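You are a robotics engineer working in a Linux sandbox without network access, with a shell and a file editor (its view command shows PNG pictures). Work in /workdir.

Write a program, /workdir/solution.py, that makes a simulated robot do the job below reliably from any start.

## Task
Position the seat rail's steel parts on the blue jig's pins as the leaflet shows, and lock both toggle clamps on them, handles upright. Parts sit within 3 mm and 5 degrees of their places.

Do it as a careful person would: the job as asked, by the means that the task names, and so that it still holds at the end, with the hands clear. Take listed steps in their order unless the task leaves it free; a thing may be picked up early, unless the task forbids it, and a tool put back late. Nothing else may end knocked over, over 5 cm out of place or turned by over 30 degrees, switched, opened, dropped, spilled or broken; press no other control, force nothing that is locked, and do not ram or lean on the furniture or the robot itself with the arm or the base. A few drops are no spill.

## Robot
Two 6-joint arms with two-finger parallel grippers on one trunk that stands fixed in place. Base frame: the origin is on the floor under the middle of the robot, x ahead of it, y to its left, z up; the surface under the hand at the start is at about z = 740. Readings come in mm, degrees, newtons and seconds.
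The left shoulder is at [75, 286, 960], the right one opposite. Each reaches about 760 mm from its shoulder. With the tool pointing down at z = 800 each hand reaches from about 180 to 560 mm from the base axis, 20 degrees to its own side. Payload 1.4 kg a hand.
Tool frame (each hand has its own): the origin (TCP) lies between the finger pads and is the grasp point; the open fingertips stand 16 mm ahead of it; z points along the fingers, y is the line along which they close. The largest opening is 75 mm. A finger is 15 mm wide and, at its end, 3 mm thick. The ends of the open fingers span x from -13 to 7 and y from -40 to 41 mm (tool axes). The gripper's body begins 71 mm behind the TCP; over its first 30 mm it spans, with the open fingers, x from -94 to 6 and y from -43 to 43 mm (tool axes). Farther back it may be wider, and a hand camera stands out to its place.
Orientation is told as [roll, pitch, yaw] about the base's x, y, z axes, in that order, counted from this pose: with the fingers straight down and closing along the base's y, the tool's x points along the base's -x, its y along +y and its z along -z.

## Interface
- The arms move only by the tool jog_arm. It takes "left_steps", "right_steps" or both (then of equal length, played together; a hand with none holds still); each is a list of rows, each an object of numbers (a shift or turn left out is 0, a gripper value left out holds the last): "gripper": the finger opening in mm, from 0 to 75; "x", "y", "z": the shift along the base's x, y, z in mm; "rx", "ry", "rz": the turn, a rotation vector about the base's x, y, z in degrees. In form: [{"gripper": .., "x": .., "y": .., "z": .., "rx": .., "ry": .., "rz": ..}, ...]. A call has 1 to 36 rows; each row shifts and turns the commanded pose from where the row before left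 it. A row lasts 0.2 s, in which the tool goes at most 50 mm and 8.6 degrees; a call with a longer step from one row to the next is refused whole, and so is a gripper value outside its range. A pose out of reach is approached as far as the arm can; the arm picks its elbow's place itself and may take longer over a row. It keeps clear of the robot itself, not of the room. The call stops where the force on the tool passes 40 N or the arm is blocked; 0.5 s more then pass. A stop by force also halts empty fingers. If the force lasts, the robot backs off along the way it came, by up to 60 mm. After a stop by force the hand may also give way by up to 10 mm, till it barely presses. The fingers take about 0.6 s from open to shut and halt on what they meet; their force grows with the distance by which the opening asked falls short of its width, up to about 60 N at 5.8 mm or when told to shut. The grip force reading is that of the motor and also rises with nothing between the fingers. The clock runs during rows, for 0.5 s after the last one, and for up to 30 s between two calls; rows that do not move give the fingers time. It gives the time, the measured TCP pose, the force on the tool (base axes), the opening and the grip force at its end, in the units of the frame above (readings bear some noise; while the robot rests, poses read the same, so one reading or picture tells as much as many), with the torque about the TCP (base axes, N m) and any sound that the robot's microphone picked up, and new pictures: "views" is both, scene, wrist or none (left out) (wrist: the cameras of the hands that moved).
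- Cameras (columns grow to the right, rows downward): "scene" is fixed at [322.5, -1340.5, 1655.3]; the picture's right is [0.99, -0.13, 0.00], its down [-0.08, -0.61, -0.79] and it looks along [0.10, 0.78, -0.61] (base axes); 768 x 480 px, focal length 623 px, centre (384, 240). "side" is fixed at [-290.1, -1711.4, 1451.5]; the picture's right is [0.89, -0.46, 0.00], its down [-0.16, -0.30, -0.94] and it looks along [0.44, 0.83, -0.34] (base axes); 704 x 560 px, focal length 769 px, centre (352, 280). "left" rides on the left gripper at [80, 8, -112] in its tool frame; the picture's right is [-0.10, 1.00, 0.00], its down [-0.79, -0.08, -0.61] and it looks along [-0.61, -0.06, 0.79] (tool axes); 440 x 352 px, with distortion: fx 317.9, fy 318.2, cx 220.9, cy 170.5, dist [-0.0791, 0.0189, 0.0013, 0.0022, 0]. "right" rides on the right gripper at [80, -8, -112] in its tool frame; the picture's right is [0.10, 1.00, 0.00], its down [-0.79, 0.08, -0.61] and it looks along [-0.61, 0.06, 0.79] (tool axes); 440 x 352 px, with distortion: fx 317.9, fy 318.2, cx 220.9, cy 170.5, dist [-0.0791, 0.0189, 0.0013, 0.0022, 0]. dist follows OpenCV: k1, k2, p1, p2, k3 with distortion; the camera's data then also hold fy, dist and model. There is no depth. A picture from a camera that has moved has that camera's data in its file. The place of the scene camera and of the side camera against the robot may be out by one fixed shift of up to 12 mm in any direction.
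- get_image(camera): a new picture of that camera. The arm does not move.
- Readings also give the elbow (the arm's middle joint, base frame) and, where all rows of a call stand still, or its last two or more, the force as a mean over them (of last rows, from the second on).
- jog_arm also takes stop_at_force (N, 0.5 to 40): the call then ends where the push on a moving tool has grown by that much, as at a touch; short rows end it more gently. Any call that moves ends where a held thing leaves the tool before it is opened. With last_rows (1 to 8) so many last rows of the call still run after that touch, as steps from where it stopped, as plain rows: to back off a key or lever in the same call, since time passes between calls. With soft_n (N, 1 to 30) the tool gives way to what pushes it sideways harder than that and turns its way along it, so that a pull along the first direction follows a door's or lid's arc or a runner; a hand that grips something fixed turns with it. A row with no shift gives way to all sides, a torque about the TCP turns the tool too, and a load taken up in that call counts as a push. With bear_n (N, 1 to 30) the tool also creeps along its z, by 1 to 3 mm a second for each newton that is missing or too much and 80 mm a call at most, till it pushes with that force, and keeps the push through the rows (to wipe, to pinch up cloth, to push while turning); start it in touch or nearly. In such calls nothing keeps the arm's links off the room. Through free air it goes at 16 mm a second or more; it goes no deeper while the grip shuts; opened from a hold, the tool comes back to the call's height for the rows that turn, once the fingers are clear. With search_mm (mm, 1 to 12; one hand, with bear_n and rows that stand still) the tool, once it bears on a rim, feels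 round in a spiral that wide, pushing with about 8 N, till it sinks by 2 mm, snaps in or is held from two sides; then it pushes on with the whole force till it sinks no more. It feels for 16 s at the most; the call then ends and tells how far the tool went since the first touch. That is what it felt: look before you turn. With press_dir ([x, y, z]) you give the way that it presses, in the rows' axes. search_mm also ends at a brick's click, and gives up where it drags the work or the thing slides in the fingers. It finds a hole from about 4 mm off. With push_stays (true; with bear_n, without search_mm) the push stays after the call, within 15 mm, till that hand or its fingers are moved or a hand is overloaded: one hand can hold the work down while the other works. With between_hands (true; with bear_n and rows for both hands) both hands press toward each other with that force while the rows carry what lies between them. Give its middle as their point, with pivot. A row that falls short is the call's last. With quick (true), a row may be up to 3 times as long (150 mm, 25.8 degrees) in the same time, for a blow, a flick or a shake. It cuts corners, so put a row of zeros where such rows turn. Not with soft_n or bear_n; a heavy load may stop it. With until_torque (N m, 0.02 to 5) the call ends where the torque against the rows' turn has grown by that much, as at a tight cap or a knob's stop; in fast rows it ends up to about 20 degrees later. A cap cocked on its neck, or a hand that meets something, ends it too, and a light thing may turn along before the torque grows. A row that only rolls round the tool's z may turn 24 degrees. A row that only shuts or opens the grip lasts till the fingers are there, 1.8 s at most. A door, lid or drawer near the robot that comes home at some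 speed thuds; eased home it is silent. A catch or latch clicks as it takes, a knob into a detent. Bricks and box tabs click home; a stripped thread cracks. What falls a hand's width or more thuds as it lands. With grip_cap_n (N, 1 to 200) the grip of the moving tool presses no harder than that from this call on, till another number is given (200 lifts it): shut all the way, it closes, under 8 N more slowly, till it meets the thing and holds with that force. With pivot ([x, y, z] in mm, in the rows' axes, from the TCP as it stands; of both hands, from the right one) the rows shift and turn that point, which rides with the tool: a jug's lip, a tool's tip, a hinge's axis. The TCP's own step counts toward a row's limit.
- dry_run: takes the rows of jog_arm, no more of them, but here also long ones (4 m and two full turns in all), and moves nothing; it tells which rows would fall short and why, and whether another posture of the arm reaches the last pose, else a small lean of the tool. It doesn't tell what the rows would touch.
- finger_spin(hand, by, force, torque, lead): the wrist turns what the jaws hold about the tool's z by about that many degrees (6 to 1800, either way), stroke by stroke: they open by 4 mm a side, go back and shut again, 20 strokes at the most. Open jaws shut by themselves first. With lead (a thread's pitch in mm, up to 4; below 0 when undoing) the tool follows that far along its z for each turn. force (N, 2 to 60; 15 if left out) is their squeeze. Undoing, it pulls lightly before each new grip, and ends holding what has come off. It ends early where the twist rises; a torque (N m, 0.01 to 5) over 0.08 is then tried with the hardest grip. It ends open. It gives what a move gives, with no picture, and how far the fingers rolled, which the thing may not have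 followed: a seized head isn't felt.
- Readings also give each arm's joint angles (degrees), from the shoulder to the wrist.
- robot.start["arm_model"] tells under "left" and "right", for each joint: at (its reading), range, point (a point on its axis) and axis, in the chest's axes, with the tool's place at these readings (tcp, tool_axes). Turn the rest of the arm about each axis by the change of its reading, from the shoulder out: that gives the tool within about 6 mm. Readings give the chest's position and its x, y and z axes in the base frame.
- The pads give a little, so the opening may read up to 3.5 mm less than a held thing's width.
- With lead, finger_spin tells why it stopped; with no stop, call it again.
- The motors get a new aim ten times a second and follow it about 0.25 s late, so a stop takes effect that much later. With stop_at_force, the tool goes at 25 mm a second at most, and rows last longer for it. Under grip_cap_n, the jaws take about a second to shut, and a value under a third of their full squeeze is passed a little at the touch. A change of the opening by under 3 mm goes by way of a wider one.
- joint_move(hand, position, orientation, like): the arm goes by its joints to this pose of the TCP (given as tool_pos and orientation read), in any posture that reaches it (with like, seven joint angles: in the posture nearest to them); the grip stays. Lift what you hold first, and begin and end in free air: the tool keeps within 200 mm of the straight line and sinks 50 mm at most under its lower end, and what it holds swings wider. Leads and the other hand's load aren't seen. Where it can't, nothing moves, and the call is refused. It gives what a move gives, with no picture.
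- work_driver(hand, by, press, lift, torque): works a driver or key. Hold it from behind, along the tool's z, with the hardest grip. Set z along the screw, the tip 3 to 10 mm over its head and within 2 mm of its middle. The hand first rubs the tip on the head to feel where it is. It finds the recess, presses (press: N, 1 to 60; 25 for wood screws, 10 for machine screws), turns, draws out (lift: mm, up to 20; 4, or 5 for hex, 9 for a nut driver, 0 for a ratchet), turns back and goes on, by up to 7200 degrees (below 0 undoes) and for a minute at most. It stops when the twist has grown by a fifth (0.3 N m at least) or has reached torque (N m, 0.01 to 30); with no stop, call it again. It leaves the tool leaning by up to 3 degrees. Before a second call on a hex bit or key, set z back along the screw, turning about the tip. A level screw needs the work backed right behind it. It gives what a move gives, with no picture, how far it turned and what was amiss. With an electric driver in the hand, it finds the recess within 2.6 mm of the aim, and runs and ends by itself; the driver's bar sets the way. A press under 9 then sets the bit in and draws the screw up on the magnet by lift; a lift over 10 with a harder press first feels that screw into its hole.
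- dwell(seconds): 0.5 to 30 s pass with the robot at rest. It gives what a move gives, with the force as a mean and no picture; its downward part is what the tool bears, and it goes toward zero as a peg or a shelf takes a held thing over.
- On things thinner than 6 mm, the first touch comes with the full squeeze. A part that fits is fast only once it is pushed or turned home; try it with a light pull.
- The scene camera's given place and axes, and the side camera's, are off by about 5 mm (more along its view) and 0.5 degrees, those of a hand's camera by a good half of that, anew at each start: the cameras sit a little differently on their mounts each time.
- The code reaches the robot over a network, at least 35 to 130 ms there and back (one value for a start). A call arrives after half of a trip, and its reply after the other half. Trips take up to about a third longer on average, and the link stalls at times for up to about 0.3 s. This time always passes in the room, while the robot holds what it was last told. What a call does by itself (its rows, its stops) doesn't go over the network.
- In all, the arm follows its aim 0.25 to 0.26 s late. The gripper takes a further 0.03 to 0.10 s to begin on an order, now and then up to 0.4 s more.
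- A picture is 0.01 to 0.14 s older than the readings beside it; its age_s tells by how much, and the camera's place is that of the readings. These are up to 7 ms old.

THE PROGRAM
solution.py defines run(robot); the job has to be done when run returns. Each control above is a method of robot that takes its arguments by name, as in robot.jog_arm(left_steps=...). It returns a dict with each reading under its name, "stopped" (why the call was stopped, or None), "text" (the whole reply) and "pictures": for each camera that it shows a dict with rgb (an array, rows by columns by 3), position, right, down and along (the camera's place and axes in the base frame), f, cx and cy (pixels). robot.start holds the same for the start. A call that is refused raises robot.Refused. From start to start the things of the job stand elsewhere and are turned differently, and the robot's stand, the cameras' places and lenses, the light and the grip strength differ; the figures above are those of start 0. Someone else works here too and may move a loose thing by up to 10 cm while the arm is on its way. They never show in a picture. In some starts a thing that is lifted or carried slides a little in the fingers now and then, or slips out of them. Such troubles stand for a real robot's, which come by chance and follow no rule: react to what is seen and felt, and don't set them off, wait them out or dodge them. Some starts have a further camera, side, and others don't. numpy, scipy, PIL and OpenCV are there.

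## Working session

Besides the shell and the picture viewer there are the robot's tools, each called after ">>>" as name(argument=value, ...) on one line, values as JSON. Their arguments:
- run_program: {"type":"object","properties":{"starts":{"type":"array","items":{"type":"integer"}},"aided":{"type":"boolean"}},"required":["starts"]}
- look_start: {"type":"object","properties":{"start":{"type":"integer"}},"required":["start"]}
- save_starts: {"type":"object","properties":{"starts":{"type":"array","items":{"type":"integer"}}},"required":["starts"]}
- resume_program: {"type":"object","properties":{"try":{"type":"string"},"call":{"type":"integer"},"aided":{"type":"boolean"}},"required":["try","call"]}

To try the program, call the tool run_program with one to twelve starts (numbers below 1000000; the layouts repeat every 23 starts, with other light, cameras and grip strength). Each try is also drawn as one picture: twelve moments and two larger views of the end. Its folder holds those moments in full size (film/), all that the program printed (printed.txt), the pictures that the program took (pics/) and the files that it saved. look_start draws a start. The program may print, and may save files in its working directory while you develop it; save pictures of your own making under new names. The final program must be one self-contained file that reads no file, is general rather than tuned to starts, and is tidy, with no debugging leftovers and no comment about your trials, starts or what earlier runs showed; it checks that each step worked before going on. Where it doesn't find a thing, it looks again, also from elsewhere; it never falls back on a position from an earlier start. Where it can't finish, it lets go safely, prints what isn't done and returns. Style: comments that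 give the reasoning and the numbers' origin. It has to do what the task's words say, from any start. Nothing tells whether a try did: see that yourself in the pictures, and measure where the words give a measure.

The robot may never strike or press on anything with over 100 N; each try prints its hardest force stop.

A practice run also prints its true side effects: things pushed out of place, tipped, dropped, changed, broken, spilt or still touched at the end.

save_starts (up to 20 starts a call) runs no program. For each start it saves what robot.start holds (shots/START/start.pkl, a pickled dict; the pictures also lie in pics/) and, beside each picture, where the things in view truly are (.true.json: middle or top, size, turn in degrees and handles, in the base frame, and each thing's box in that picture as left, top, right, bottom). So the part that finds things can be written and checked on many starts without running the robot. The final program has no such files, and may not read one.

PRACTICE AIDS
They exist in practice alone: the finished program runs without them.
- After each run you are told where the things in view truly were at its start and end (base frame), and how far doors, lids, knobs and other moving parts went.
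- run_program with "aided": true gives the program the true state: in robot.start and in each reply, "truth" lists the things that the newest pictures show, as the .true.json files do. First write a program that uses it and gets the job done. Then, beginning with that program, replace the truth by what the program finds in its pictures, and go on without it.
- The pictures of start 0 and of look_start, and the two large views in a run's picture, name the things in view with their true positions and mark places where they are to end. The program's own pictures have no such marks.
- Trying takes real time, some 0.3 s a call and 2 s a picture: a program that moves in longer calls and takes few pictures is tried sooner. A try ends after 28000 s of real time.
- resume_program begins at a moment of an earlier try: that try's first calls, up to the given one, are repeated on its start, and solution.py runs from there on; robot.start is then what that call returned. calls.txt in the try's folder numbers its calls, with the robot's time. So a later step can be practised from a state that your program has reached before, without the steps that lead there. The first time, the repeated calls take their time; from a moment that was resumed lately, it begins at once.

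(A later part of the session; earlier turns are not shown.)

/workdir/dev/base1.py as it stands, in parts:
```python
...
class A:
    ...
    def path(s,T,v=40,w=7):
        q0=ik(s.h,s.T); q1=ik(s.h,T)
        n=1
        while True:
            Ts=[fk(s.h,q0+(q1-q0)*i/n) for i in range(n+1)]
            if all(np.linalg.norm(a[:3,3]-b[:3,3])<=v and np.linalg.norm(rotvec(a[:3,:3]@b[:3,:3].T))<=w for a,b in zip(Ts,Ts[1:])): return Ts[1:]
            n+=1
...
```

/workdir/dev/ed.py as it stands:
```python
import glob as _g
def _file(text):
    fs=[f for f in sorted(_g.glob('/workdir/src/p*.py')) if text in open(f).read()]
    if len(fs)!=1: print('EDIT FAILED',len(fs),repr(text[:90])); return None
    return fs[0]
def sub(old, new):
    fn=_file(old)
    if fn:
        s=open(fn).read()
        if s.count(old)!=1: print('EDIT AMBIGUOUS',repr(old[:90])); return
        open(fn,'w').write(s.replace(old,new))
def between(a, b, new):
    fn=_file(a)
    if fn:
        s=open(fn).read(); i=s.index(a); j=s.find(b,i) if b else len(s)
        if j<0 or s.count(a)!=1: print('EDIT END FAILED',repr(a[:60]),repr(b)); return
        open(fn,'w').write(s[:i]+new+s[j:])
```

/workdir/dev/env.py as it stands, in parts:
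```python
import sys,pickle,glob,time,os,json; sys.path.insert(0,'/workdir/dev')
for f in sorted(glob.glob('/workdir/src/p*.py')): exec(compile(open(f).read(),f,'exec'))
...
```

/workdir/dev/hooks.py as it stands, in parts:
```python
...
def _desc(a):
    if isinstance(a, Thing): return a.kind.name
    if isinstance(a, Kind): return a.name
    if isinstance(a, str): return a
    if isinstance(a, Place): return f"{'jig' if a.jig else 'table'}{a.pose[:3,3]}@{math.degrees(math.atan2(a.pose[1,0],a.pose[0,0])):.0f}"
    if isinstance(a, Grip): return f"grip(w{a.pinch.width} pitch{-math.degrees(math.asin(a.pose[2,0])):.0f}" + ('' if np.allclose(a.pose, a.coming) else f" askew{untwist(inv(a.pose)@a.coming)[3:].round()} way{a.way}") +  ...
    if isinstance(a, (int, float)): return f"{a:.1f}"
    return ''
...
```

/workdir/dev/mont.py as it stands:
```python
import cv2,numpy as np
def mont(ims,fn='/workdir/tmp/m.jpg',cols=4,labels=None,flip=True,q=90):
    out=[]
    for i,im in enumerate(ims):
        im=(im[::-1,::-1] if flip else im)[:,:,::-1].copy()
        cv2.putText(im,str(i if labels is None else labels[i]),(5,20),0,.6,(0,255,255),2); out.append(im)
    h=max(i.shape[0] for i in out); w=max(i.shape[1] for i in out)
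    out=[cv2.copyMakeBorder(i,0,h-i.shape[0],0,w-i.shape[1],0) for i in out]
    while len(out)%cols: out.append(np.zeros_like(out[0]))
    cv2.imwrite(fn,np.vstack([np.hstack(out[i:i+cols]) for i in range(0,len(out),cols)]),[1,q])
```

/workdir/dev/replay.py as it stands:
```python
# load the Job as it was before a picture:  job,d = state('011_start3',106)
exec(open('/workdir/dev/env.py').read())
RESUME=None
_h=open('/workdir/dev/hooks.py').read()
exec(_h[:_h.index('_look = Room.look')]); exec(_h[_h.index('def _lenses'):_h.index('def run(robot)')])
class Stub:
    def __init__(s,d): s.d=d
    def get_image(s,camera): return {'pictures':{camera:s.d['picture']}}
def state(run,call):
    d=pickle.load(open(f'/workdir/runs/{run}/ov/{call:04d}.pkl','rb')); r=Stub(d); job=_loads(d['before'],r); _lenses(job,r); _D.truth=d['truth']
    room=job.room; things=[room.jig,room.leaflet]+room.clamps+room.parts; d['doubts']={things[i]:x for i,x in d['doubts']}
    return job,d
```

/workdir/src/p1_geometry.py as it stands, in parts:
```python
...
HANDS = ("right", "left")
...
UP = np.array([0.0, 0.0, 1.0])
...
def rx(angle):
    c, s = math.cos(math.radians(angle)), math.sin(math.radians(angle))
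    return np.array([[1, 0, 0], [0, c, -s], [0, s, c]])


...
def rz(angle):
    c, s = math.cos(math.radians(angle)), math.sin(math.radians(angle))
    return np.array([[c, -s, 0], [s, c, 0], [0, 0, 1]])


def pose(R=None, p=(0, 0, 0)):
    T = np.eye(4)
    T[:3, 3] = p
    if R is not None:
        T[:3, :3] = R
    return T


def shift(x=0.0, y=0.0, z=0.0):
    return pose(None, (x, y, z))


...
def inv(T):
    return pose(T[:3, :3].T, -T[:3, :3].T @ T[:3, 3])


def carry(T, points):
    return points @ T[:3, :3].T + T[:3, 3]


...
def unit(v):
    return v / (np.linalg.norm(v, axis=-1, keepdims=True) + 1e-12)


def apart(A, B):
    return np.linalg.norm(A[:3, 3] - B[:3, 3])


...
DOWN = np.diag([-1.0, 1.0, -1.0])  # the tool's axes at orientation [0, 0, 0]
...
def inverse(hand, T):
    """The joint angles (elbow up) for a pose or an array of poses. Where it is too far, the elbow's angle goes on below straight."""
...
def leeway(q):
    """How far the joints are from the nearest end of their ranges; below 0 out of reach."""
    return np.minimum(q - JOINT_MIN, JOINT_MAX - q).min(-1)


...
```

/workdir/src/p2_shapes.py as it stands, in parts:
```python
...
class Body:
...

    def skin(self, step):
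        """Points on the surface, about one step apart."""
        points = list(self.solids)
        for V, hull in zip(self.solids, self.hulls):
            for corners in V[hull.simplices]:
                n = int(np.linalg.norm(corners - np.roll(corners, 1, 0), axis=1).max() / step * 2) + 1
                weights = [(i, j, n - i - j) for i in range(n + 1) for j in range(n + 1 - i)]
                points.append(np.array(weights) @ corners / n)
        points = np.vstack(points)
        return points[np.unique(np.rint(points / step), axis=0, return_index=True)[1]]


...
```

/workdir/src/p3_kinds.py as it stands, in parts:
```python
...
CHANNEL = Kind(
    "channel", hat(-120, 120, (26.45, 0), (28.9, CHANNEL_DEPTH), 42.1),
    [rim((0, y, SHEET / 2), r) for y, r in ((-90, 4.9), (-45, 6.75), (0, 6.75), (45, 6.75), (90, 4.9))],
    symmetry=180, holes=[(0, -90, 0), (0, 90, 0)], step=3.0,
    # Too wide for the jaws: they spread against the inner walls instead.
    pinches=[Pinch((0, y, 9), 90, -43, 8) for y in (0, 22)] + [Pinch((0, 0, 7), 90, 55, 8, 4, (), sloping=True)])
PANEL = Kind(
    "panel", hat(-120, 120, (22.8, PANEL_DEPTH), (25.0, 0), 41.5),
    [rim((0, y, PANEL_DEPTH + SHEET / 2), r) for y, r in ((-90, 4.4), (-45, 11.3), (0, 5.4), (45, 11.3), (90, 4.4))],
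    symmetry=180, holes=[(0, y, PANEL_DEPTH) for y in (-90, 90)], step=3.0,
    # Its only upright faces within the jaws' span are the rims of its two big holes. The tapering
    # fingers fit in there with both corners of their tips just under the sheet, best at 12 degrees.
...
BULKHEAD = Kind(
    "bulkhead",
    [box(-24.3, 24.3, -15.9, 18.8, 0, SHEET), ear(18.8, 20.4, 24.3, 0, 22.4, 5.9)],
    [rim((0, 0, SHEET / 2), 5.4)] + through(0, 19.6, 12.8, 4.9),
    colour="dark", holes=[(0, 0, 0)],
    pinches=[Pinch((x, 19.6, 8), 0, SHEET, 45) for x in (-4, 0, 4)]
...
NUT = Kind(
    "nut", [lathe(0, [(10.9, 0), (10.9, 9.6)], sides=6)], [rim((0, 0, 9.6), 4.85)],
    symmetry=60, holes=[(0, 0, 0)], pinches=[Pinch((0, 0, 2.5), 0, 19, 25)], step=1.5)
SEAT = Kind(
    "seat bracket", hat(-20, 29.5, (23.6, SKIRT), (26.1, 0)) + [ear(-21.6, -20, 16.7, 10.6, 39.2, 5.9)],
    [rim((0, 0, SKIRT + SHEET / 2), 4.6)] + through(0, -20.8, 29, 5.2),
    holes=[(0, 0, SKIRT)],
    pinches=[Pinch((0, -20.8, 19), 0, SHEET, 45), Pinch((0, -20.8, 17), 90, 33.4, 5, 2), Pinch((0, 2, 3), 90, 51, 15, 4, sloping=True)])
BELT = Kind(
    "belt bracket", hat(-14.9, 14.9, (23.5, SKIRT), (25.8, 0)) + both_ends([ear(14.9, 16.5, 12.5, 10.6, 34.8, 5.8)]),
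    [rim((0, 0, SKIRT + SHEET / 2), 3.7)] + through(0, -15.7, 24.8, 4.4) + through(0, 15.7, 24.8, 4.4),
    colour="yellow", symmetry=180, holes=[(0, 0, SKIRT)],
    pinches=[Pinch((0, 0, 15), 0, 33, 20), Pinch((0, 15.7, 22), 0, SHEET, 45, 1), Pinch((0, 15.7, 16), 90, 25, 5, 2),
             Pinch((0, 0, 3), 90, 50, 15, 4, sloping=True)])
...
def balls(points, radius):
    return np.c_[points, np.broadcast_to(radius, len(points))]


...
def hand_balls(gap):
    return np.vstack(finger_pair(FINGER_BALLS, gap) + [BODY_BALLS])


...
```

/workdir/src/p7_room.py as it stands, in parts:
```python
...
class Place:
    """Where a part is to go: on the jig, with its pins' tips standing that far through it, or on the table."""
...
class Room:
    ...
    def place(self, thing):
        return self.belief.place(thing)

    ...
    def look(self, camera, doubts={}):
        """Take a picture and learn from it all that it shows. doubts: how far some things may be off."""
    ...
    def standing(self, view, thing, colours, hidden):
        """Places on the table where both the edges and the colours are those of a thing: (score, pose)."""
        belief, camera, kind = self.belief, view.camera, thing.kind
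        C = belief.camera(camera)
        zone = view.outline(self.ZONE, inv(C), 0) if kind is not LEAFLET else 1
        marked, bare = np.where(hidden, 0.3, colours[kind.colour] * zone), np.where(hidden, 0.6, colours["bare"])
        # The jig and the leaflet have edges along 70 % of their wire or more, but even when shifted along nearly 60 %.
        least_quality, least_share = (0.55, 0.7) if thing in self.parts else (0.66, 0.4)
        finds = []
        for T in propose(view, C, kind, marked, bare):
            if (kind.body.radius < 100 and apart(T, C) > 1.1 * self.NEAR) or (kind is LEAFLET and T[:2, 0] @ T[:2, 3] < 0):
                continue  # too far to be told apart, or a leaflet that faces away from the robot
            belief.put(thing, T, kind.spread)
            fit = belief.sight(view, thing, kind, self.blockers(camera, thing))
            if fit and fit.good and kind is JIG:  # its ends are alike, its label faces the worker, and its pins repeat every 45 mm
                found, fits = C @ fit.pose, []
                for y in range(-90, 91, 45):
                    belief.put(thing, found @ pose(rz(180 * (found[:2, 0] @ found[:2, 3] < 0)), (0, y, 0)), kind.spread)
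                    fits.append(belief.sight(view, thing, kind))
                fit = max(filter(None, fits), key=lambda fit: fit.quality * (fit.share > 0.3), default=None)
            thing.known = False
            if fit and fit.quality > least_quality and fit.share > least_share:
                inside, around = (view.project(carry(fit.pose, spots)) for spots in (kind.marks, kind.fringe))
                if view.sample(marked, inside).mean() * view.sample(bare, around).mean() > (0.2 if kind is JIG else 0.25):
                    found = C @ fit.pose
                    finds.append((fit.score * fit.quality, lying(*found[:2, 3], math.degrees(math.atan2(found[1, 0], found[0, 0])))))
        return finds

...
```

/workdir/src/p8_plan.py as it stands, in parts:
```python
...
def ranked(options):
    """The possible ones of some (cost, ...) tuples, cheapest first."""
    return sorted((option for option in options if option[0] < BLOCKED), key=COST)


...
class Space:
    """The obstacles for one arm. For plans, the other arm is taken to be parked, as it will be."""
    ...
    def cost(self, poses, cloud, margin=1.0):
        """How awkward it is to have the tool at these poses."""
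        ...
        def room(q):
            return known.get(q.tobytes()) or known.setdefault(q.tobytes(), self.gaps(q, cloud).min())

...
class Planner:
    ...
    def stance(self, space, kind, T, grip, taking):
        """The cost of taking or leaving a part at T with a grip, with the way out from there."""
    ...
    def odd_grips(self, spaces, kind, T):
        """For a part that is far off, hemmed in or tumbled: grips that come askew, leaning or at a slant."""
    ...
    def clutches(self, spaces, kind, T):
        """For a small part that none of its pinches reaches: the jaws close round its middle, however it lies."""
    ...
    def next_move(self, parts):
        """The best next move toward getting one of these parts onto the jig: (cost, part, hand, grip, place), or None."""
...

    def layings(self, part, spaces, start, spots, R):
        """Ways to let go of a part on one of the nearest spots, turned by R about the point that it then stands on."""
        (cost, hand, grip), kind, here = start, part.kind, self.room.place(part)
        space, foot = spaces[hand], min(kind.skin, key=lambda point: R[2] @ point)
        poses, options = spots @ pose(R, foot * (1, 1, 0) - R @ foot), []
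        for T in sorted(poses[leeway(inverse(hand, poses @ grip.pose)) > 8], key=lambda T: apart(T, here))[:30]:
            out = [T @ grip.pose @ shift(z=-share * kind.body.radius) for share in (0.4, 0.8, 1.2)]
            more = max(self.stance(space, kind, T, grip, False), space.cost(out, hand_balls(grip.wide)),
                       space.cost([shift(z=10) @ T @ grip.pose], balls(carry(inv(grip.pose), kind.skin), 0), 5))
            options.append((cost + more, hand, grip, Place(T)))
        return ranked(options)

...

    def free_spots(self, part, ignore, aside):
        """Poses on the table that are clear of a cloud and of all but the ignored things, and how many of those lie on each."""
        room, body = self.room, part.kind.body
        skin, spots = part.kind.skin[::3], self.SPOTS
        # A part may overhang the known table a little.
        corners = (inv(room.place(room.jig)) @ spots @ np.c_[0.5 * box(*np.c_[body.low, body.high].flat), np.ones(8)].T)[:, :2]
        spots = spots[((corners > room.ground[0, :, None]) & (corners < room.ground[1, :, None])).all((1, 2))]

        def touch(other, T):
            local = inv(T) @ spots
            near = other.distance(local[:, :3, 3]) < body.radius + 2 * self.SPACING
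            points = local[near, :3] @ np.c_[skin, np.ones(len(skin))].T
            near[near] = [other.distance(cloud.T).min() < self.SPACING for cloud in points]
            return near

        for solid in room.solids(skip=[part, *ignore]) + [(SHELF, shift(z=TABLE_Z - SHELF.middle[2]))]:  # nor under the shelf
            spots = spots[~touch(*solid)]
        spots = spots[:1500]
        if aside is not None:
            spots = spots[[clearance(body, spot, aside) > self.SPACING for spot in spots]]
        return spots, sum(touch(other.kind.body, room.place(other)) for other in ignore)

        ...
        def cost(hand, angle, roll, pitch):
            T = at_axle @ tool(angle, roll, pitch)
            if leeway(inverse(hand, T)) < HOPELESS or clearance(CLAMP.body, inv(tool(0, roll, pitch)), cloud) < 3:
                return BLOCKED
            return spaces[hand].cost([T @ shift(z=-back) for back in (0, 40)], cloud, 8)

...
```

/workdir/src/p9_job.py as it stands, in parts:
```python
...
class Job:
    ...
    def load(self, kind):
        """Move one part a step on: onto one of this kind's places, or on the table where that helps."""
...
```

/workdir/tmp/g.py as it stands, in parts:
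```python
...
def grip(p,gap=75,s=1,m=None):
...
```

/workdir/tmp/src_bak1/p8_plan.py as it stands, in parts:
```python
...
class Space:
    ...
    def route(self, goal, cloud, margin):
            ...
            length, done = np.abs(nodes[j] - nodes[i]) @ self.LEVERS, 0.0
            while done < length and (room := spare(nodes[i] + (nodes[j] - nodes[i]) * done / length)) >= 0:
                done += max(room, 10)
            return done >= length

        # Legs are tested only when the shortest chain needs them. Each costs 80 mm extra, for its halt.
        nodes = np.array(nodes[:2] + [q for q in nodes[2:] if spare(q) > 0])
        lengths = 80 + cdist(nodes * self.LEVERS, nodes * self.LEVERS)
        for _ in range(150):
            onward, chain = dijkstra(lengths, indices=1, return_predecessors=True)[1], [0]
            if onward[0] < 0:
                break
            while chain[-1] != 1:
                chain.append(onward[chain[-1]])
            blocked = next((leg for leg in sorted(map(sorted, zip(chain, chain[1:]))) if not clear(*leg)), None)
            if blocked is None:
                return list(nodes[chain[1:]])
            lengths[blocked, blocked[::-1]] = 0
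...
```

```bash
cd /workdir; cat > tmp/e30.py <<'E'
import sys; sys.path.insert(0,'/workdir/dev')
from ed import *
sub("else (0.66, 0.4)","else (0.63, 0.4)")
sub('''    def skin(self, step):''','''    def topple(self, centre, up):
        """How many degrees from upright it comes to rest, let go with this direction up: it rolls as its centre of mass sinks."""
        corners = np.vstack(self.solids) - centre
        for _ in range(120):
            foot = corners[(corners @ up).argmin()]
            up = unit(up + 0.03 * unit(foot - (foot @ up) * up))
        return tilt(up)

    def skin(self, step):''')
sub('''def apart(''','''def tilt(up):
    return math.degrees(math.acos(np.clip(up[2], -1, 1)))


def apart(''')
between('''    def layings(self''','''    def free_spots(''','''    def layings(self, part, spaces, start, spots, up):
        """Ways to let go of a part on one of the nearest spots, tilted so that this direction of its own is up."""
        (cost, hand, grip), kind, here = start, part.kind, self.room.place(part)
        space, foot, R = spaces[hand], kind.skin[(kind.skin @ up).argmin()], Rotation.align_vectors(UP, up)[0].as_matrix()
        stand, fingers, options = pose(R, foot * (1, 1, 0) - R @ foot), hand_balls(grip.wide), []
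        if (carry(stand @ grip.pose, fingers[:, :3])[:, 2] - fingers[:, 3]).min() > 1:
            poses = spots @ stand
            for T in sorted(poses[leeway(inverse(hand, poses @ grip.pose)) > 8], key=lambda T: apart(T, here))[:30]:
                out = [T @ grip.pose @ shift(z=-share * kind.body.radius) for share in (0.4, 0.8, 1.2)]
                more = max(self.stance(space, kind, T, grip, False), space.cost(out, fingers),
                           space.cost([shift(z=10) @ T @ grip.pose], balls(carry(inv(grip.pose), kind.skin), 0), 5))
                options.append((cost + more, hand, grip, Place(T)))
        return ranked(options)

    def rightings(self, part, spaces, starts, spots):
        """A part that lay on its side or back is set down on an edge, from which it tips onto its feet, or else nearer to that."""
        kind, lay = part.kind, part.origin.pose if part.parent in HANDS else self.room.place(part)
        ups = [rz(turn) @ rx(angle) @ UP for angle in range(10, int(tilt(lay[2, :3])) - 20, 10) for turn in range(0, 360, 30)]
        ends = [kind.body.topple(kind.centre, unit(up - 0.1 * UP)) for up in ups]  # even if it leans some degrees more
        for _, up in ranked((end + tilt(up) / 4, up) for end, up in zip(ends, ups) if end < tilt(lay[2, :3]) - 20):
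            if options := [option for start in starts[:4] for option in self.layings(part, spaces, start, spots, up)]:
                return options
        return []

    def hauls(self, part):
        """The last resort: moves of a part, tilted as it is, to where a hand has room all round it."""
        here, spaces = self.room.place(part), {hand: Space(self.room, hand, skip=[part]) for hand in HANDS}
        spots = self.free_spots(part, (), None)[0]
        for start in self.clutches(spaces, part.kind, here):
            roomy = [spaces[start[1]].cost([spot @ pose(DOWN, 60 * UP)], balls([(0, 0, 0)], 50)) < 1.5 for spot in spots]
            for cost, *rest in self.layings(part, spaces, start, spots[roomy], here[2, :3]):
                yield cost, part, *rest

''')
E
grep -n "tilt" src/*.py | grep -v '"""\|#' ; python3 tmp/e30.py; sed -n 1,40p tmp/c3.py; cat > tmp/t1.py <<'E'
exec(open('/workdir/dev/env.py').read())
for k in (SEAT,BULKHEAD,BELT,NUT,PANEL,CHANNEL):
    print(k.name,sorted(set(round(tilt(R[2])) for R in k.rests)))
    for a in (40,60,80,100,120): print('  ',a,[round(k.body.topple(k.centre,rz(t)@rx(a)@UP)) for t in range(0,181,30)])
E
OMP_NUM_THREADS=1 python3 tmp/t1.py
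```

```text
src/p1_geometry.py:135:    tilt, roll = np.arctan2(-sideways[2], np.hypot(*sideways[:2])), np.arctan2(*sideways[:2])
src/p1_geometry.py:141:    q = np.degrees([s * np.arctan2(y, x), shoulder, fold - beyond, bend - shoulder - fold, -s * tilt, -s * roll]).T
src/p1_geometry.py:147:    upper, fore, wrist, tilt = np.sin(np.radians([q[1], q[1] + q[2] - FOREARM_BEND, q[1] + q[2] + q[3], q[4] - 90]))
src/p1_geometry.py:148:    return np.array([upper + 0.6 * fore + 0.2 * wrist, fore + 0.4 * wrist, wrist, tilt])
src/p8_plan.py:359:        for tilt in range(10, int(math.degrees(math.acos(self.room.place(part)[2, 2].clip(-1, 1)))) - 30, 10):
src/p8_plan.py:360:            turns = [Rotation.from_rotvec(tilt * unit(np.cross(UP, grip.pose[:3, 2])), degrees=True).as_matrix() for _, _, grip in starts]
src/p8_plan.py:368:        spots, tilt = self.free_spots(part, (), None)[0], Rotation.align_vectors(UP, here[2, :3])[0].as_matrix()
src/p8_plan.py:371:            for cost, *rest in self.layings(part, spaces, start, spots[roomy], tilt):
import sys; args=sys.argv[1:]; sys.argv[1:]=[]
exec(open('/workdir/tmp/st.py').read())
def custom(s,k,T,drop=True):
    j=world(s); room=j.room; b=j.belief; part=room.parts[k]
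    for p in room.parts[:k]:
        pl=room.vacant(p.kind)[0]; b.put(p,pl.pose,[1]*6,parent=room.jig); room.loaded[p]=pl
    if drop: T=T@shift(*-part.kind.body.middle); T[2,3]+=TABLE_Z-carry(T,part.kind.skin)[:,2].min()
    else: T=room.place(room.jig)@T
    b.put(part,T,[1]*6); part.tumbled=tl(T)>5
    return s,j,part
C={'s100':lambda:custom(8,2,pose(rz(-22)@rx(-90),(698,-171,750))),'s29':lambda:custom(6,8,pose(rz(30)@rx(90),(745,-473,750))),
 's68':lambda:custom(22,1,pose(rz(30),(148,-120,750))),'s68b':lambda:custom(22,1,pose(rz(130),(148,-120,750))),
 's24':lambda:custom(1,4,pose(rz(10),(-47,10,12.1)),False),'s24b':lambda:custom(1,4,pose(rz(10),(-35,10,12.1)),False),'s24c':lambda:custom(1,4,pose(rz(10),(47,10,12.1)),False),
 's32':lambda:custom(9,4,pose(rz(10),(-41,17,59.8)),False),'s35':lambda:custom(12,4,pose(rz(40)@rx(90),(8,-13,45.1))@shift(z=-4.8),False)}
for a in args:
    s,j,part=C[a]() if a in C else case('moved' if a[0]=='m' else 'fallen',int(a[1:])); T=j.room.place(part); t=time.time()
    m=j.planner.next_move([part]); r='NOPLAN'
    if m:
        c,p,h,g,pl=m; r=f"{'OTHER' if p is not part else ''} {h} c{c:.0f} w{g.pinch.width:.0f}/{g.wide:.0f} {'ANY' if g.pinch.anyhow else ''} p{180-tl(g.pose)} world{180-tl(T@g.coming)} way{(T[:3,:3]@g.way).round(1)} {'jig' if pl.jig else pl.pose[:3,3].round()} tilt{tl(pl.pose)} world{180-tl(pl.pose@g.pose)}"
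    print(a,part.kind.name[:4],T[:2,3].round(),tl(T),r,f'{time.time()-t:.0f}s',flush=True)
seat bracket [0, 81, 90, 109, 152]
   40 [1, 1, 1, 1, 1, 1, 1]
   60 [1, 1, 1, 1, 1, 85, 89]
   80 [151, 152, 109, 109, 108, 90, 89]
   100 [152, 152, 109, 108, 109, 90, 90]
   120 [152, 151, 151, 108, 109, 89, 89]
bulkhead [0, 90, 149]
   40 [1, 1, 1, 1, 1, 1, 1]
   60 [30, 8, 1, 1, 1, 1, 1]
   80 [90, 89, 90, 89, 90, 121, 137]
   100 [90, 90, 89, 91, 149, 149, 150]
   120 [90, 89, 134, 150, 150, 149, 150]
belt bracket [0, 90, 124, 180]
   40 [1, 2, 1, 1, 1, 2, 1]
   60 [90, 90, 2, 124, 2, 90, 90]
   80 [91, 91, 125, 125, 125, 91, 91]
   100 [90, 91, 124, 125, 124, 91, 90]
   120 [89, 89, 124, 125, 124, 89, 89]
nut [0, 90, 180]
   40 [0, 1, 0, 1, 0, 1, 0]
   60 [1, 2, 1, 2, 1, 2, 1]
   80 [90, 90, 90, 90, 90, 90, 90]
   100 [90, 90, 90, 90, 90, 90, 90]
   120 [179, 178, 179, 178, 179, 178, 179]
panel [0, 90, 180]
   40 [2, 2, 1, 0, 1, 2, 2]
   60 [1, 0, 9, 19, 9, 0, 1]
   80 [2, 35, 78, 83, 78, 35, 2]
   100 [178, 161, 145, 141, 145, 161, 178]
   120 [180, 176, 163, 160, 163, 176, 180]
channel [0, 90, 180]
   40 [0, 0, 2, 8, 2, 0, 0]
   60 [1, 4, 41, 43, 41, 4, 1]
   80 [1, 41, 50, 51, 50, 41, 1]
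   100 [180, 108, 79, 76, 79, 108, 180]
   120 [178, 180, 160, 147, 160, 180, 178]
```

```bash
cd /workdir; sed -i -E 's/\btilt\(/steepness(/g' src/p1_geometry.py src/p2_shapes.py src/p8_plan.py; sed -i -E 's/\bsteepness\(/off_plumb(/g' src/p*.py; python3 - <<'E'
import sys; sys.path.insert(0,'/workdir/dev')
from ed import *
sub('''            foot = corners[(corners @ up).argmin()]
''','''            foot = np.average(corners, axis=0, weights=np.exp(-40 * corners @ up / self.radius))
''')
sub("for _ in range(120):\n            foot","for _ in range(150):\n            foot")
E
OMP_NUM_THREADS=1 python3 tmp/t1.py | tr '\n' ' ' | sed 's/  */ /g'; echo; cat > tmp/t2.py <<'E'
exec(open('/workdir/dev/replay.py').read())
for run,call,kind in [('048_start10',147,SEAT),('048_start10',174,SEAT),('048_start10',199,SEAT),('048_start5',78,BULKHEAD),('048_start5',108,BULKHEAD),('048_start3',102,NUT)][int(sys.argv[1])::2]:
    job,d=state(run,call); room=job.room; room.look(d['camera'],d['doubts']); t=time.time()
    parts=[p for p in room.parts if p.kind is kind and p.known and room.place(p)[2,2]<.9]
    m=job.planner.next_move(parts)
    if m: c,p,h,g,pl=m; print(run,call,p.kind.name,round(off_plumb(room.place(p)[2])),f'c{c:.0f}',_desc(g),pl.pose[:3,3],round(off_plumb(pl.pose[2])),'->',round(p.kind.body.topple(p.kind.centre,pl.pose[2,:3])),f'{time.time()-t:.0f}s')
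    else: print(run,call,'none',len(parts))
E
export OMP_NUM_THREADS=1; (timeout 200 python3 tmp/t2.py 0 & timeout 200 python3 tmp/t2.py 1; wait)
```

```text
048_start10 147 seat bracket 152 c38 grip(w33.4 pitch39 askew[-3. -0.  4.] way[ 0.1 -0.7 -0.7]) [570.  226.6 776.8] 80 -> 113 7s
048_start10 199 seat bracket 152 c2 grip(w61 pitch12) [437.5 257.9 765.3] 152 -> 151 17s
048_start5 108 seat bracket 0 c10 grip(w1.6 pitch10) [386.4 -60.2 740. ] 0 -> 1 14s
048_start10 174 seat bracket 154 c2 grip(w61 pitch7) [445.6 269.5 766.5] 154 -> 153 14s
048_start5 78 seat bracket 0 c10 grip(w1.6 pitch10) [386.4 -60.2 740. ] 0 -> 1 14s
048_start3 102 nut 90 c17 grip(w19 pitch80 askew[-19.   0.  -3.] way[0.1 0.5 0.9]) [ 317.7 -269.3  745.5] 30 -> 1 12sTraceback (most recent call last):
  File "/workdir/tmp/t1.py", line 3, in <module>
    print(k.name,sorted(set(round(tilt(R[2])) for R in k.rests)))
                        ~~~^^^^^^^^^^^^^^^^^^^^^^^^^^^^^^^^^^^^
  File "/workdir/tmp/t1.py", line 3, in <genexpr>
    print(k.name,sorted(set(round(tilt(R[2])) for R in k.rests)))
                                  ^^^^
NameError: name 'tilt' is not defined. Did you mean: 'twist'?
```

```bash
cd /workdir; sed -i 's/tilt(/off_plumb(/' tmp/t1.py; export OMP_NUM_THREADS=1; python3 tmp/t1.py | tr '\n' ' ' | sed 's/  */ /g' & cat > tmp/t3.py <<'E'
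exec(open('/workdir/dev/replay.py').read())
job,d=state('048_start5',78); room=job.room; room.look(d['camera'],d['doubts']); pl=job.planner; kind=BULKHEAD
part=[p for p in room.parts if p.kind is kind and p.known and room.place(p)[2,2]<.9][0]; T=room.place(part); print(T)
spaces={h:Space(room,h,skip=[part]) for h in HANDS}; starts=pl.odd_grips(spaces,kind,T); spots=pl.free_spots(part,(),None)[0]
for st in starts:
    g=st[2]; print(round(st[0]),st[1],_desc(g),g.wide,g.pose[:3,2],'world',180-off_plumb((T@g.pose)[2]))
    for a in (60,70,80,90,100,110,120): print(a,[len(pl.layings(part,spaces,st,spots[:100],rz(t)@rx(a)@UP)) for t in range(0,360,30)])
E
python3 tmp/t3.py; wait; W=170 dev/lg 048_start5 78 93 'nudge|travel|settle|slide'
```

```text
seat bracket [0, 81, 90, 109, 152] 40 [1, 1, 1, 1, 1, 1, 1] 60 [1, 1, 1, 1, 1, 87, 87] 80 [152, 151, 113, 113, 114, 87, 87] 100 [152, 151, 114, 113, 114, 87, 87] 120 [151, 151, 153, 151, 113, 87, 87] bulkhead [0, 90, 149] 40 [1, 1, 1, 1, 1, 1, 1] 60 [1, 1, 1, 1, 1, 0, 1] 80 [86, 86, 86, 92, 1, 1, 149] 100 [86, 86, 86, 93, 148, 148, 149] 120 [86, 86, 86, 149, 148, 148, 148] belt bracket [0, 90, 124, 180] 40 [1, 0, 1, 1, 1, 0, 1] 60 [88, 88, 1, 126, 1, 88, 88] 80 [88, 88, 126, 126, 126, 88, 88] 100 [88, 88, 126, 126, 126, 88, 88] 120 [88, 88, 126, 126, 126, 88, 88] nut [0, 90, 180] 40 [1, 1, 1, 1, 1, 1, 1] 60 [2, 2, 2, 2, 2, 2, 2] 80 [90, 90, 90, 90, 90, 90, 90] 100 [90, 90, 90, 90, 90, 90, 90] 120 [178, 178, 178, 178, 178, 178, 178] panel [0, 90, 180] 40 [1, 1, 1, 1, 1, 1, 1] 60 [2, 1, 1, 1, 1, 1, 2] 80 [1, 1, 41, 176, 41, 1, 1] 100 [179, 179, 179, 179, 179, 179, 179] 120 [178, 179, 179, 179, 179, 179, 178] channel [0, 90, 180] 40 [1, 1, 1, 1, 1, 1, 1] 60 [2, 1, 1, 1, 1, 1, 2] 80 [1, 1, 5, 1, 5, 1, 1] 100 [179, 146, 39, 5, 39, 146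, 179] 120 [178, 179, 179, 179, 179, 179, 178] [[  -0.    -0.9   -0.5  580. ]
 [  -1.     0.     0.  -288. ]
 [  -0.     0.5   -0.9  748.5]
 [   0.     0.     0.     1. ]]
26 right grip(w48.6 pitch-59 askew[1. 0. 1.] way[-0.  1.  0.]) 62.6 [-0.  -0.9  0.5] world 27.749547161545536
60 [0, 0, 0, 0, 0, 0, 0, 0, 0, 0, 0, 0]
70 [0, 0, 0, 0, 0, 0, 3, 0, 0, 0, 0, 0]
80 [0, 0, 0, 0, 0, 2, 4, 6, 0, 0, 0, 0]
90 [0, 0, 0, 0, 0, 5, 4, 8, 0, 0, 0, 0]
100 [0, 0, 0, 0, 3, 6, 9, 8, 8, 0, 0, 0]
110 [0, 0, 0, 0, 10, 9, 15, 13, 9, 0, 0, 0]
120 [0, 0, 0, 0, 0, 15, 14, 15, 0, 0, 0, 0]
28 right grip(w48.6 pitch-52 askew[1. 0. 1.] way[-0.  1.  0.]) 62.6 [-0.  -0.8  0.6] world 20.81327236241907
60 [0, 0, 0, 0, 0, 0, 0, 0, 0, 0, 0, 0]
70 [0, 0, 0, 0, 0, 0, 0, 0, 0, 0, 0, 0]
80 [0, 0, 0, 0, 0, 0, 0, 0, 0, 0, 0, 0]
90 [0, 0, 0, 0, 0, 0, 4, 0, 0, 0, 0, 0]
100 [0, 0, 0, 0, 0, 5, 5, 6, 0, 0, 0, 0]
110 [0, 0, 0, 0, 0, 7, 11, 8, 0, 0, 0, 0]
120 [0, 0, 0, 0, 0, 12, 15, 13, 0, 0, 0, 0]
[78] look right: 
[78] next_move [580 -288 748.6] -> 29.1 bulkhead right grip(w48.6 pitch-59 askew[1 -0 1.] way[-0 1 0.]) table[483.8 -272.4 754.9]@175
[78] CASE state [580 -288 748.6] e[-1.7 2.3 -0.8] -180d tilt148/149 tilt70
[78] pick bulkhead right grip(w48.6 pitch-59 askew[1 -0 1.] way[-0 1 0.])
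[78] look_at right bulkhead 112.4
[80] look right: bulkh q0.79 sh1.0 s2 e[-1.8 2.5 -0.6] -179d tilt149/149
[82] look right: 
[87] grip 0 cap 200 -> 48.0 59.0N
[89] look right: bulkh* q0.85 sh0.7 s1 e[-3.6 2.6 0.4] -179d tilt149/148
[89] put bulkhead right table[483.8 -272.4 754.9]@175
[92] look right: bulkh* q0.77 sh0.7 s1 e[-2.8 2.1 0.6] -2d tilt70/69
[92] put SETBACK the bulkhead sits in the fingers otherwise than planned
[92] back_off
[93] look right: bulkh* q0.79 sh0.7 s1 e[-2.5 1.8 0.8] -2d tilt70/69
[93] put bulkhead right table[579.6 -287.7 749 ]@-91
```

```bash
cd /workdir; cat > tmp/e31.py <<'E'
import sys; sys.path.insert(0,'/workdir/dev')
from ed import *
sub('''        if (carry(stand @ grip.pose, fingers[:, :3])[:, 2] - fingers[:, 3]).min() > 1:
            poses = spots @ stand
''','''        drop = max(0, 4 - (carry(stand @ grip.pose, fingers[:, :3])[:, 2] - fingers[:, 3]).min())  # to keep the hand off the table
        if drop < 10:
            poses = spots @ shift(z=drop) @ stand
''')
sub("unit(up - 0.1 * UP)","unit(up - 0.06 * UP)")
sub('''            for cost, *rest in self.layings(part, spaces, start, spots[roomy], here[2, :3]):''',
'''            for cost, *rest in self.rightings(part, spaces, [start], spots[roomy]) or self.layings(part, spaces, start, spots[roomy], here[2, :3]):''')
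sub("moves of a part, tilted as it is, to where","moves of a part, righted or not, to where")
E
python3 tmp/e31.py; export OMP_NUM_THREADS=1; (timeout 200 python3 tmp/t2.py 0 & timeout 200 python3 tmp/t2.py 1; wait); (timeout 200 python3 tmp/c3.py s100 s29 f29 & timeout 200 python3 tmp/c3.py s32 s35 f45; wait)
```

```text
048_start10 147 seat bracket 152 c33 grip(w51 pitch50 askew[-9. -0.  6.] way[ 0.2 -1.  -0.3]) [590.2 189.4 783.7] 80 -> 113 8s
048_start10 199 seat bracket 152 c2 grip(w61 pitch12) [437.5 257.9 765.3] 152 -> 151 20s
048_start5 108 bulkhead 149 c31 grip(w48.6 pitch-58 askew[ 1. -0.  3.] way[-0.  1.  0.]) [ 483.8 -272.4  758.5] 70 -> 1 7s
048_start10 174 seat bracket 154 c2 grip(w61 pitch7) [445.6 269.5 766.5] 154 -> 153 21s
048_start5 78 bulkhead 148 c28 grip(w48.6 pitch-58 askew[1. 0. 1.] way[-0.  1.  0.]) [ 483.8 -272.4  759.6] 70 -> 1 8s
048_start3 102 nut 90 c17 grip(w19 pitch79 askew[-19.   0.  -3.] way[0.1 0.5 0.9]) [ 317.7 -269.3  745.5] 30 -> 1 12s
s32 nut [ 441. -183.] 0  right c9 w19/33  p10 world10 way[0. 0. 1.] jig tilt0 world10 0s
s100 bulk [ 694. -181.] 90  right c4 w27/41 ANY p100 world43 way[-0.1 -0.1  1. ] [ 495. -274.  763.] tilt30 world71 10s
s29 belt [ 736. -458.] 90  right c8 w48/62 ANY p127 world54 way[-0.1 -0.2  1. ] [ 466. -552.  757.] tilt90 world54 12s
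s35 nut [ 537. -109.] 90  right c6 w23/37 ANY p120 world34 way[0.  0.1 1. ] [392. -92. 759.] tilt60 world61 28s
f29 chan [348. 328.] 180  left c167 w55/69  p149 world31 way[0.4 0.8 0.5] [527. 343. 850.] tilt70 world83 8s
f45 pane [ 253. -400.] 180  right c168 w-37/23  p150 world30 way[ 0.7 -0.5  0.5] [419. 294. 857.] tilt70 world84 5s
```

```bash
cd /workdir; cp -r src tmp/src_bak9; sed -n 25,50p tmp/plan.py; python3 -c "
import pickle; L=pickle.load(open('tmp/layouts.pkl','rb')); print(L[20]); print(pickle.load(open('tmp/leaf.pkl','rb'))[20].round(1))"; OMP_NUM_THREADS=1 timeout 300 python3 tmp/plan.py 20; sed -n 95,161p src/p1_geometry.py
```

```text
                for p,pl in zip(todo,room.vacant(kind)):
                    out.append(f"**{kind.name[:4]}{room.place(p)[:2,3].round()}**"); j.belief.put(p,pl.pose,[1]*6,parent=room.jig); room.loaded[p]=pl
                break
            j.belief.put(p,pl.pose,[1]*6,parent=pl.jig)
            out.append(f"{p.kind.name[:2]}{h[0].upper()}{c:.0f}{gd(g)}{'' if pl.jig else '>'}"+(f'({time.time()-t1:.0f}s)' if time.time()-t1>10 else ''))
            if pl.jig: room.loaded[p]=min(room.places[kind],key=lambda o:apart(o.pose,pl.pose))
    for c,a in zip(room.clamps,CLAMP_AXLES):
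        try: h,arc=j.planner.swing(c,a); out.append(h[0].upper()); j.belief.put(c,a,[1]*6,parent=room.jig)
        except Setback: out.append('**clamp**')
    print(s,f'{time.time()-t:.0f}s',*out,flush=True)
{'jig': (np.float64(472.0), np.float64(-26.0), 0), 'parts': [('channel', 264.0, 256.0, 27.0), ('panel', 745.0, -328.0, 136.0), ('bulkhead', 392.0, -89.0, -21.0), ('nut', 607.0, -242.0, -110.0), ('seat', 437.0, 237.0, 101.0), ('bulkhead', 423.0, 19.0, 100.0), ('nut', 347.0, 51.0, -23.0), ('seat', 789.0, -201.0, 140.0), ('belt', 475.0, -53.0, 42.0), ('leaflet', 705.0, 293.0, -40.0)]}
[[ 6.000e-01 -8.000e-01  0.000e+00  6.447e+02]
 [ 8.000e-01  6.000e-01  0.000e+00  2.211e+02]
 [ 0.000e+00  0.000e+00  1.000e+00  7.400e+02]
 [ 0.000e+00  0.000e+00  0.000e+00  1.000e+00]]
20 280s chL13p-14> chL4p-22> chL4p2> chL4p0> chL11p-23> chL12p-6> chL4p-4>(11s) chL5p19> chL5p8>(11s) chL6p-4>(12s) buR3p40 buR4p50 nuR4p25>(12s) nuL3p-11>(21s) nuL3p-4>(21s) nuL3p-6>(19s) nuL3p0>(19s) nuL3p5>(22s) nuL4p-9>(17s) nuL3p-15>(15s) nuL4p-13>(20s) nuL3p6>(16s) **pane[ 745. -328.]** seL13p-30e> seL3p-20 seR34p52> seR13p10> seR6p50 beR4p40 R R

def off_plumb(up):
    return math.degrees(math.acos(np.clip(up[2], -1, 1)))


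def apart(A, B):
    return np.linalg.norm(A[:3, 3] - B[:3, 3])


# ------------------------------------------------------------------------ kinematics
# The link sizes and joint ranges are those of the robot's arm model, written in closed
# form: joint 1 swings the arm's plane, joints 2 to 4 bend in it, 5 and 6 tilt and roll.

DOWN = np.diag([-1.0, 1.0, -1.0])  # the tool's axes at orientation [0, 0, 0]
UPPER_ARM, FOREARM, FOREARM_BEND, WRIST = 264.0, 252.24, 13.76, 74.0
WRIST_TO_TCP = np.array([44.0, 0.0, 166.3])
# The ranges, less 3 degrees for the friction that a command has to overcome. The elbow
# is straight at 13.8 degrees, where a small step of the tool would need a large one of it.
JOINT_MIN = np.array([-120.0, -60.0, 27.0, -85.0, 15.0, -114.0])
JOINT_MAX = np.array([120.0, 115.0, 165.0, 85.0, 165.0, 114.0])
HOPELESS = -19.0  # a leeway that no error of the arm makes up for; for the elbow, 25 mm beyond its reach


def arm_points(hand, q):
    """Shoulder, elbow, end of the forearm and wrist centre."""
    angles = np.radians([90.0, q[1], q[1] + q[2] - FOREARM_BEND, q[1] + q[2] + q[3]])
    lengths = np.array([20.0, UPPER_ARM, FOREARM, WRIST])
    out, up = np.cumsum(lengths * np.sin(angles)), np.cumsum(lengths * np.cos(angles))
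    swing = math.radians(SIDE[hand] * q[0])
    return np.array([60 + out * math.cos(swing), out * math.sin(swing) - 300 * SIDE[hand], 960 + up]).T


def forward(hand, q):
    s = SIDE[hand]
    R = rz(s * q[0]) @ ry(q[1] + q[2] + q[3] - 180) @ rx(s * (90 - q[4])) @ DOWN @ rz(s * q[5])
    return pose(R, arm_points(hand, q)[3] + R @ WRIST_TO_TCP)


def inverse(hand, T):
    """The joint angles (elbow up) for a pose or an array of poses. Where it is too far, the elbow's angle goes on below straight."""
    s = SIDE[hand]
    x, y, z = (T[..., :3, 3] - T[..., :3, :3] @ WRIST_TO_TCP - (60, -300 * s, 960)).T
    span, (Rx, Ry, Rz) = np.hypot(x, y), (T[..., :3, :3] @ DOWN).T
    sideways = [(x * axis[1] - y * axis[0]) / span for axis in (Rx, Ry, Rz)]  # out of the arm's plane
    tilt, roll = np.arctan2(-sideways[2], np.hypot(*sideways[:2])), np.arctan2(*sideways[:2])
    bend = np.arctan2((x * Rz[0] + y * Rz[1]) / span, Rz[2]) + np.pi
    out, up = span - 20 - WRIST * np.sin(bend), z - WRIST * np.cos(bend)
    cosine = (out ** 2 + up ** 2 - UPPER_ARM ** 2 - FOREARM ** 2) / (2 * UPPER_ARM * FOREARM)
    fold, beyond = np.arccos(np.clip(cosine, -1, 1)), np.maximum(cosine - 1, 0) / 2
    shoulder = np.arctan2(out, up) - np.arctan2(FOREARM * np.sin(fold), UPPER_ARM + FOREARM * np.cos(fold))
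    q = np.degrees([s * np.arctan2(y, x), shoulder, fold - beyond, bend - shoulder - fold, -s * tilt, -s * roll]).T
    return q + (0, 0, FOREARM_BEND, -FOREARM_BEND, 90, 0)


def levers(q):
    """Measures of how far out the arm's weight hangs from joints 2 to 5."""
    upper, fore, wrist, tilt = np.sin(np.radians([q[1], q[1] + q[2] - FOREARM_BEND, q[1] + q[2] + q[3], q[4] - 90]))
    return np.array([upper + 0.6 * fore + 0.2 * wrist, fore + 0.4 * wrist, wrist, tilt])


def leeway(q):
    """How far the joints are from the nearest end of their ranges; below 0 out of reach."""
    return np.minimum(q - JOINT_MIN, JOINT_MAX - q).min(-1)


def read_joints(reply, hand):
    """Joint angles from the tool's pose, which is read more finely than they are."""
```

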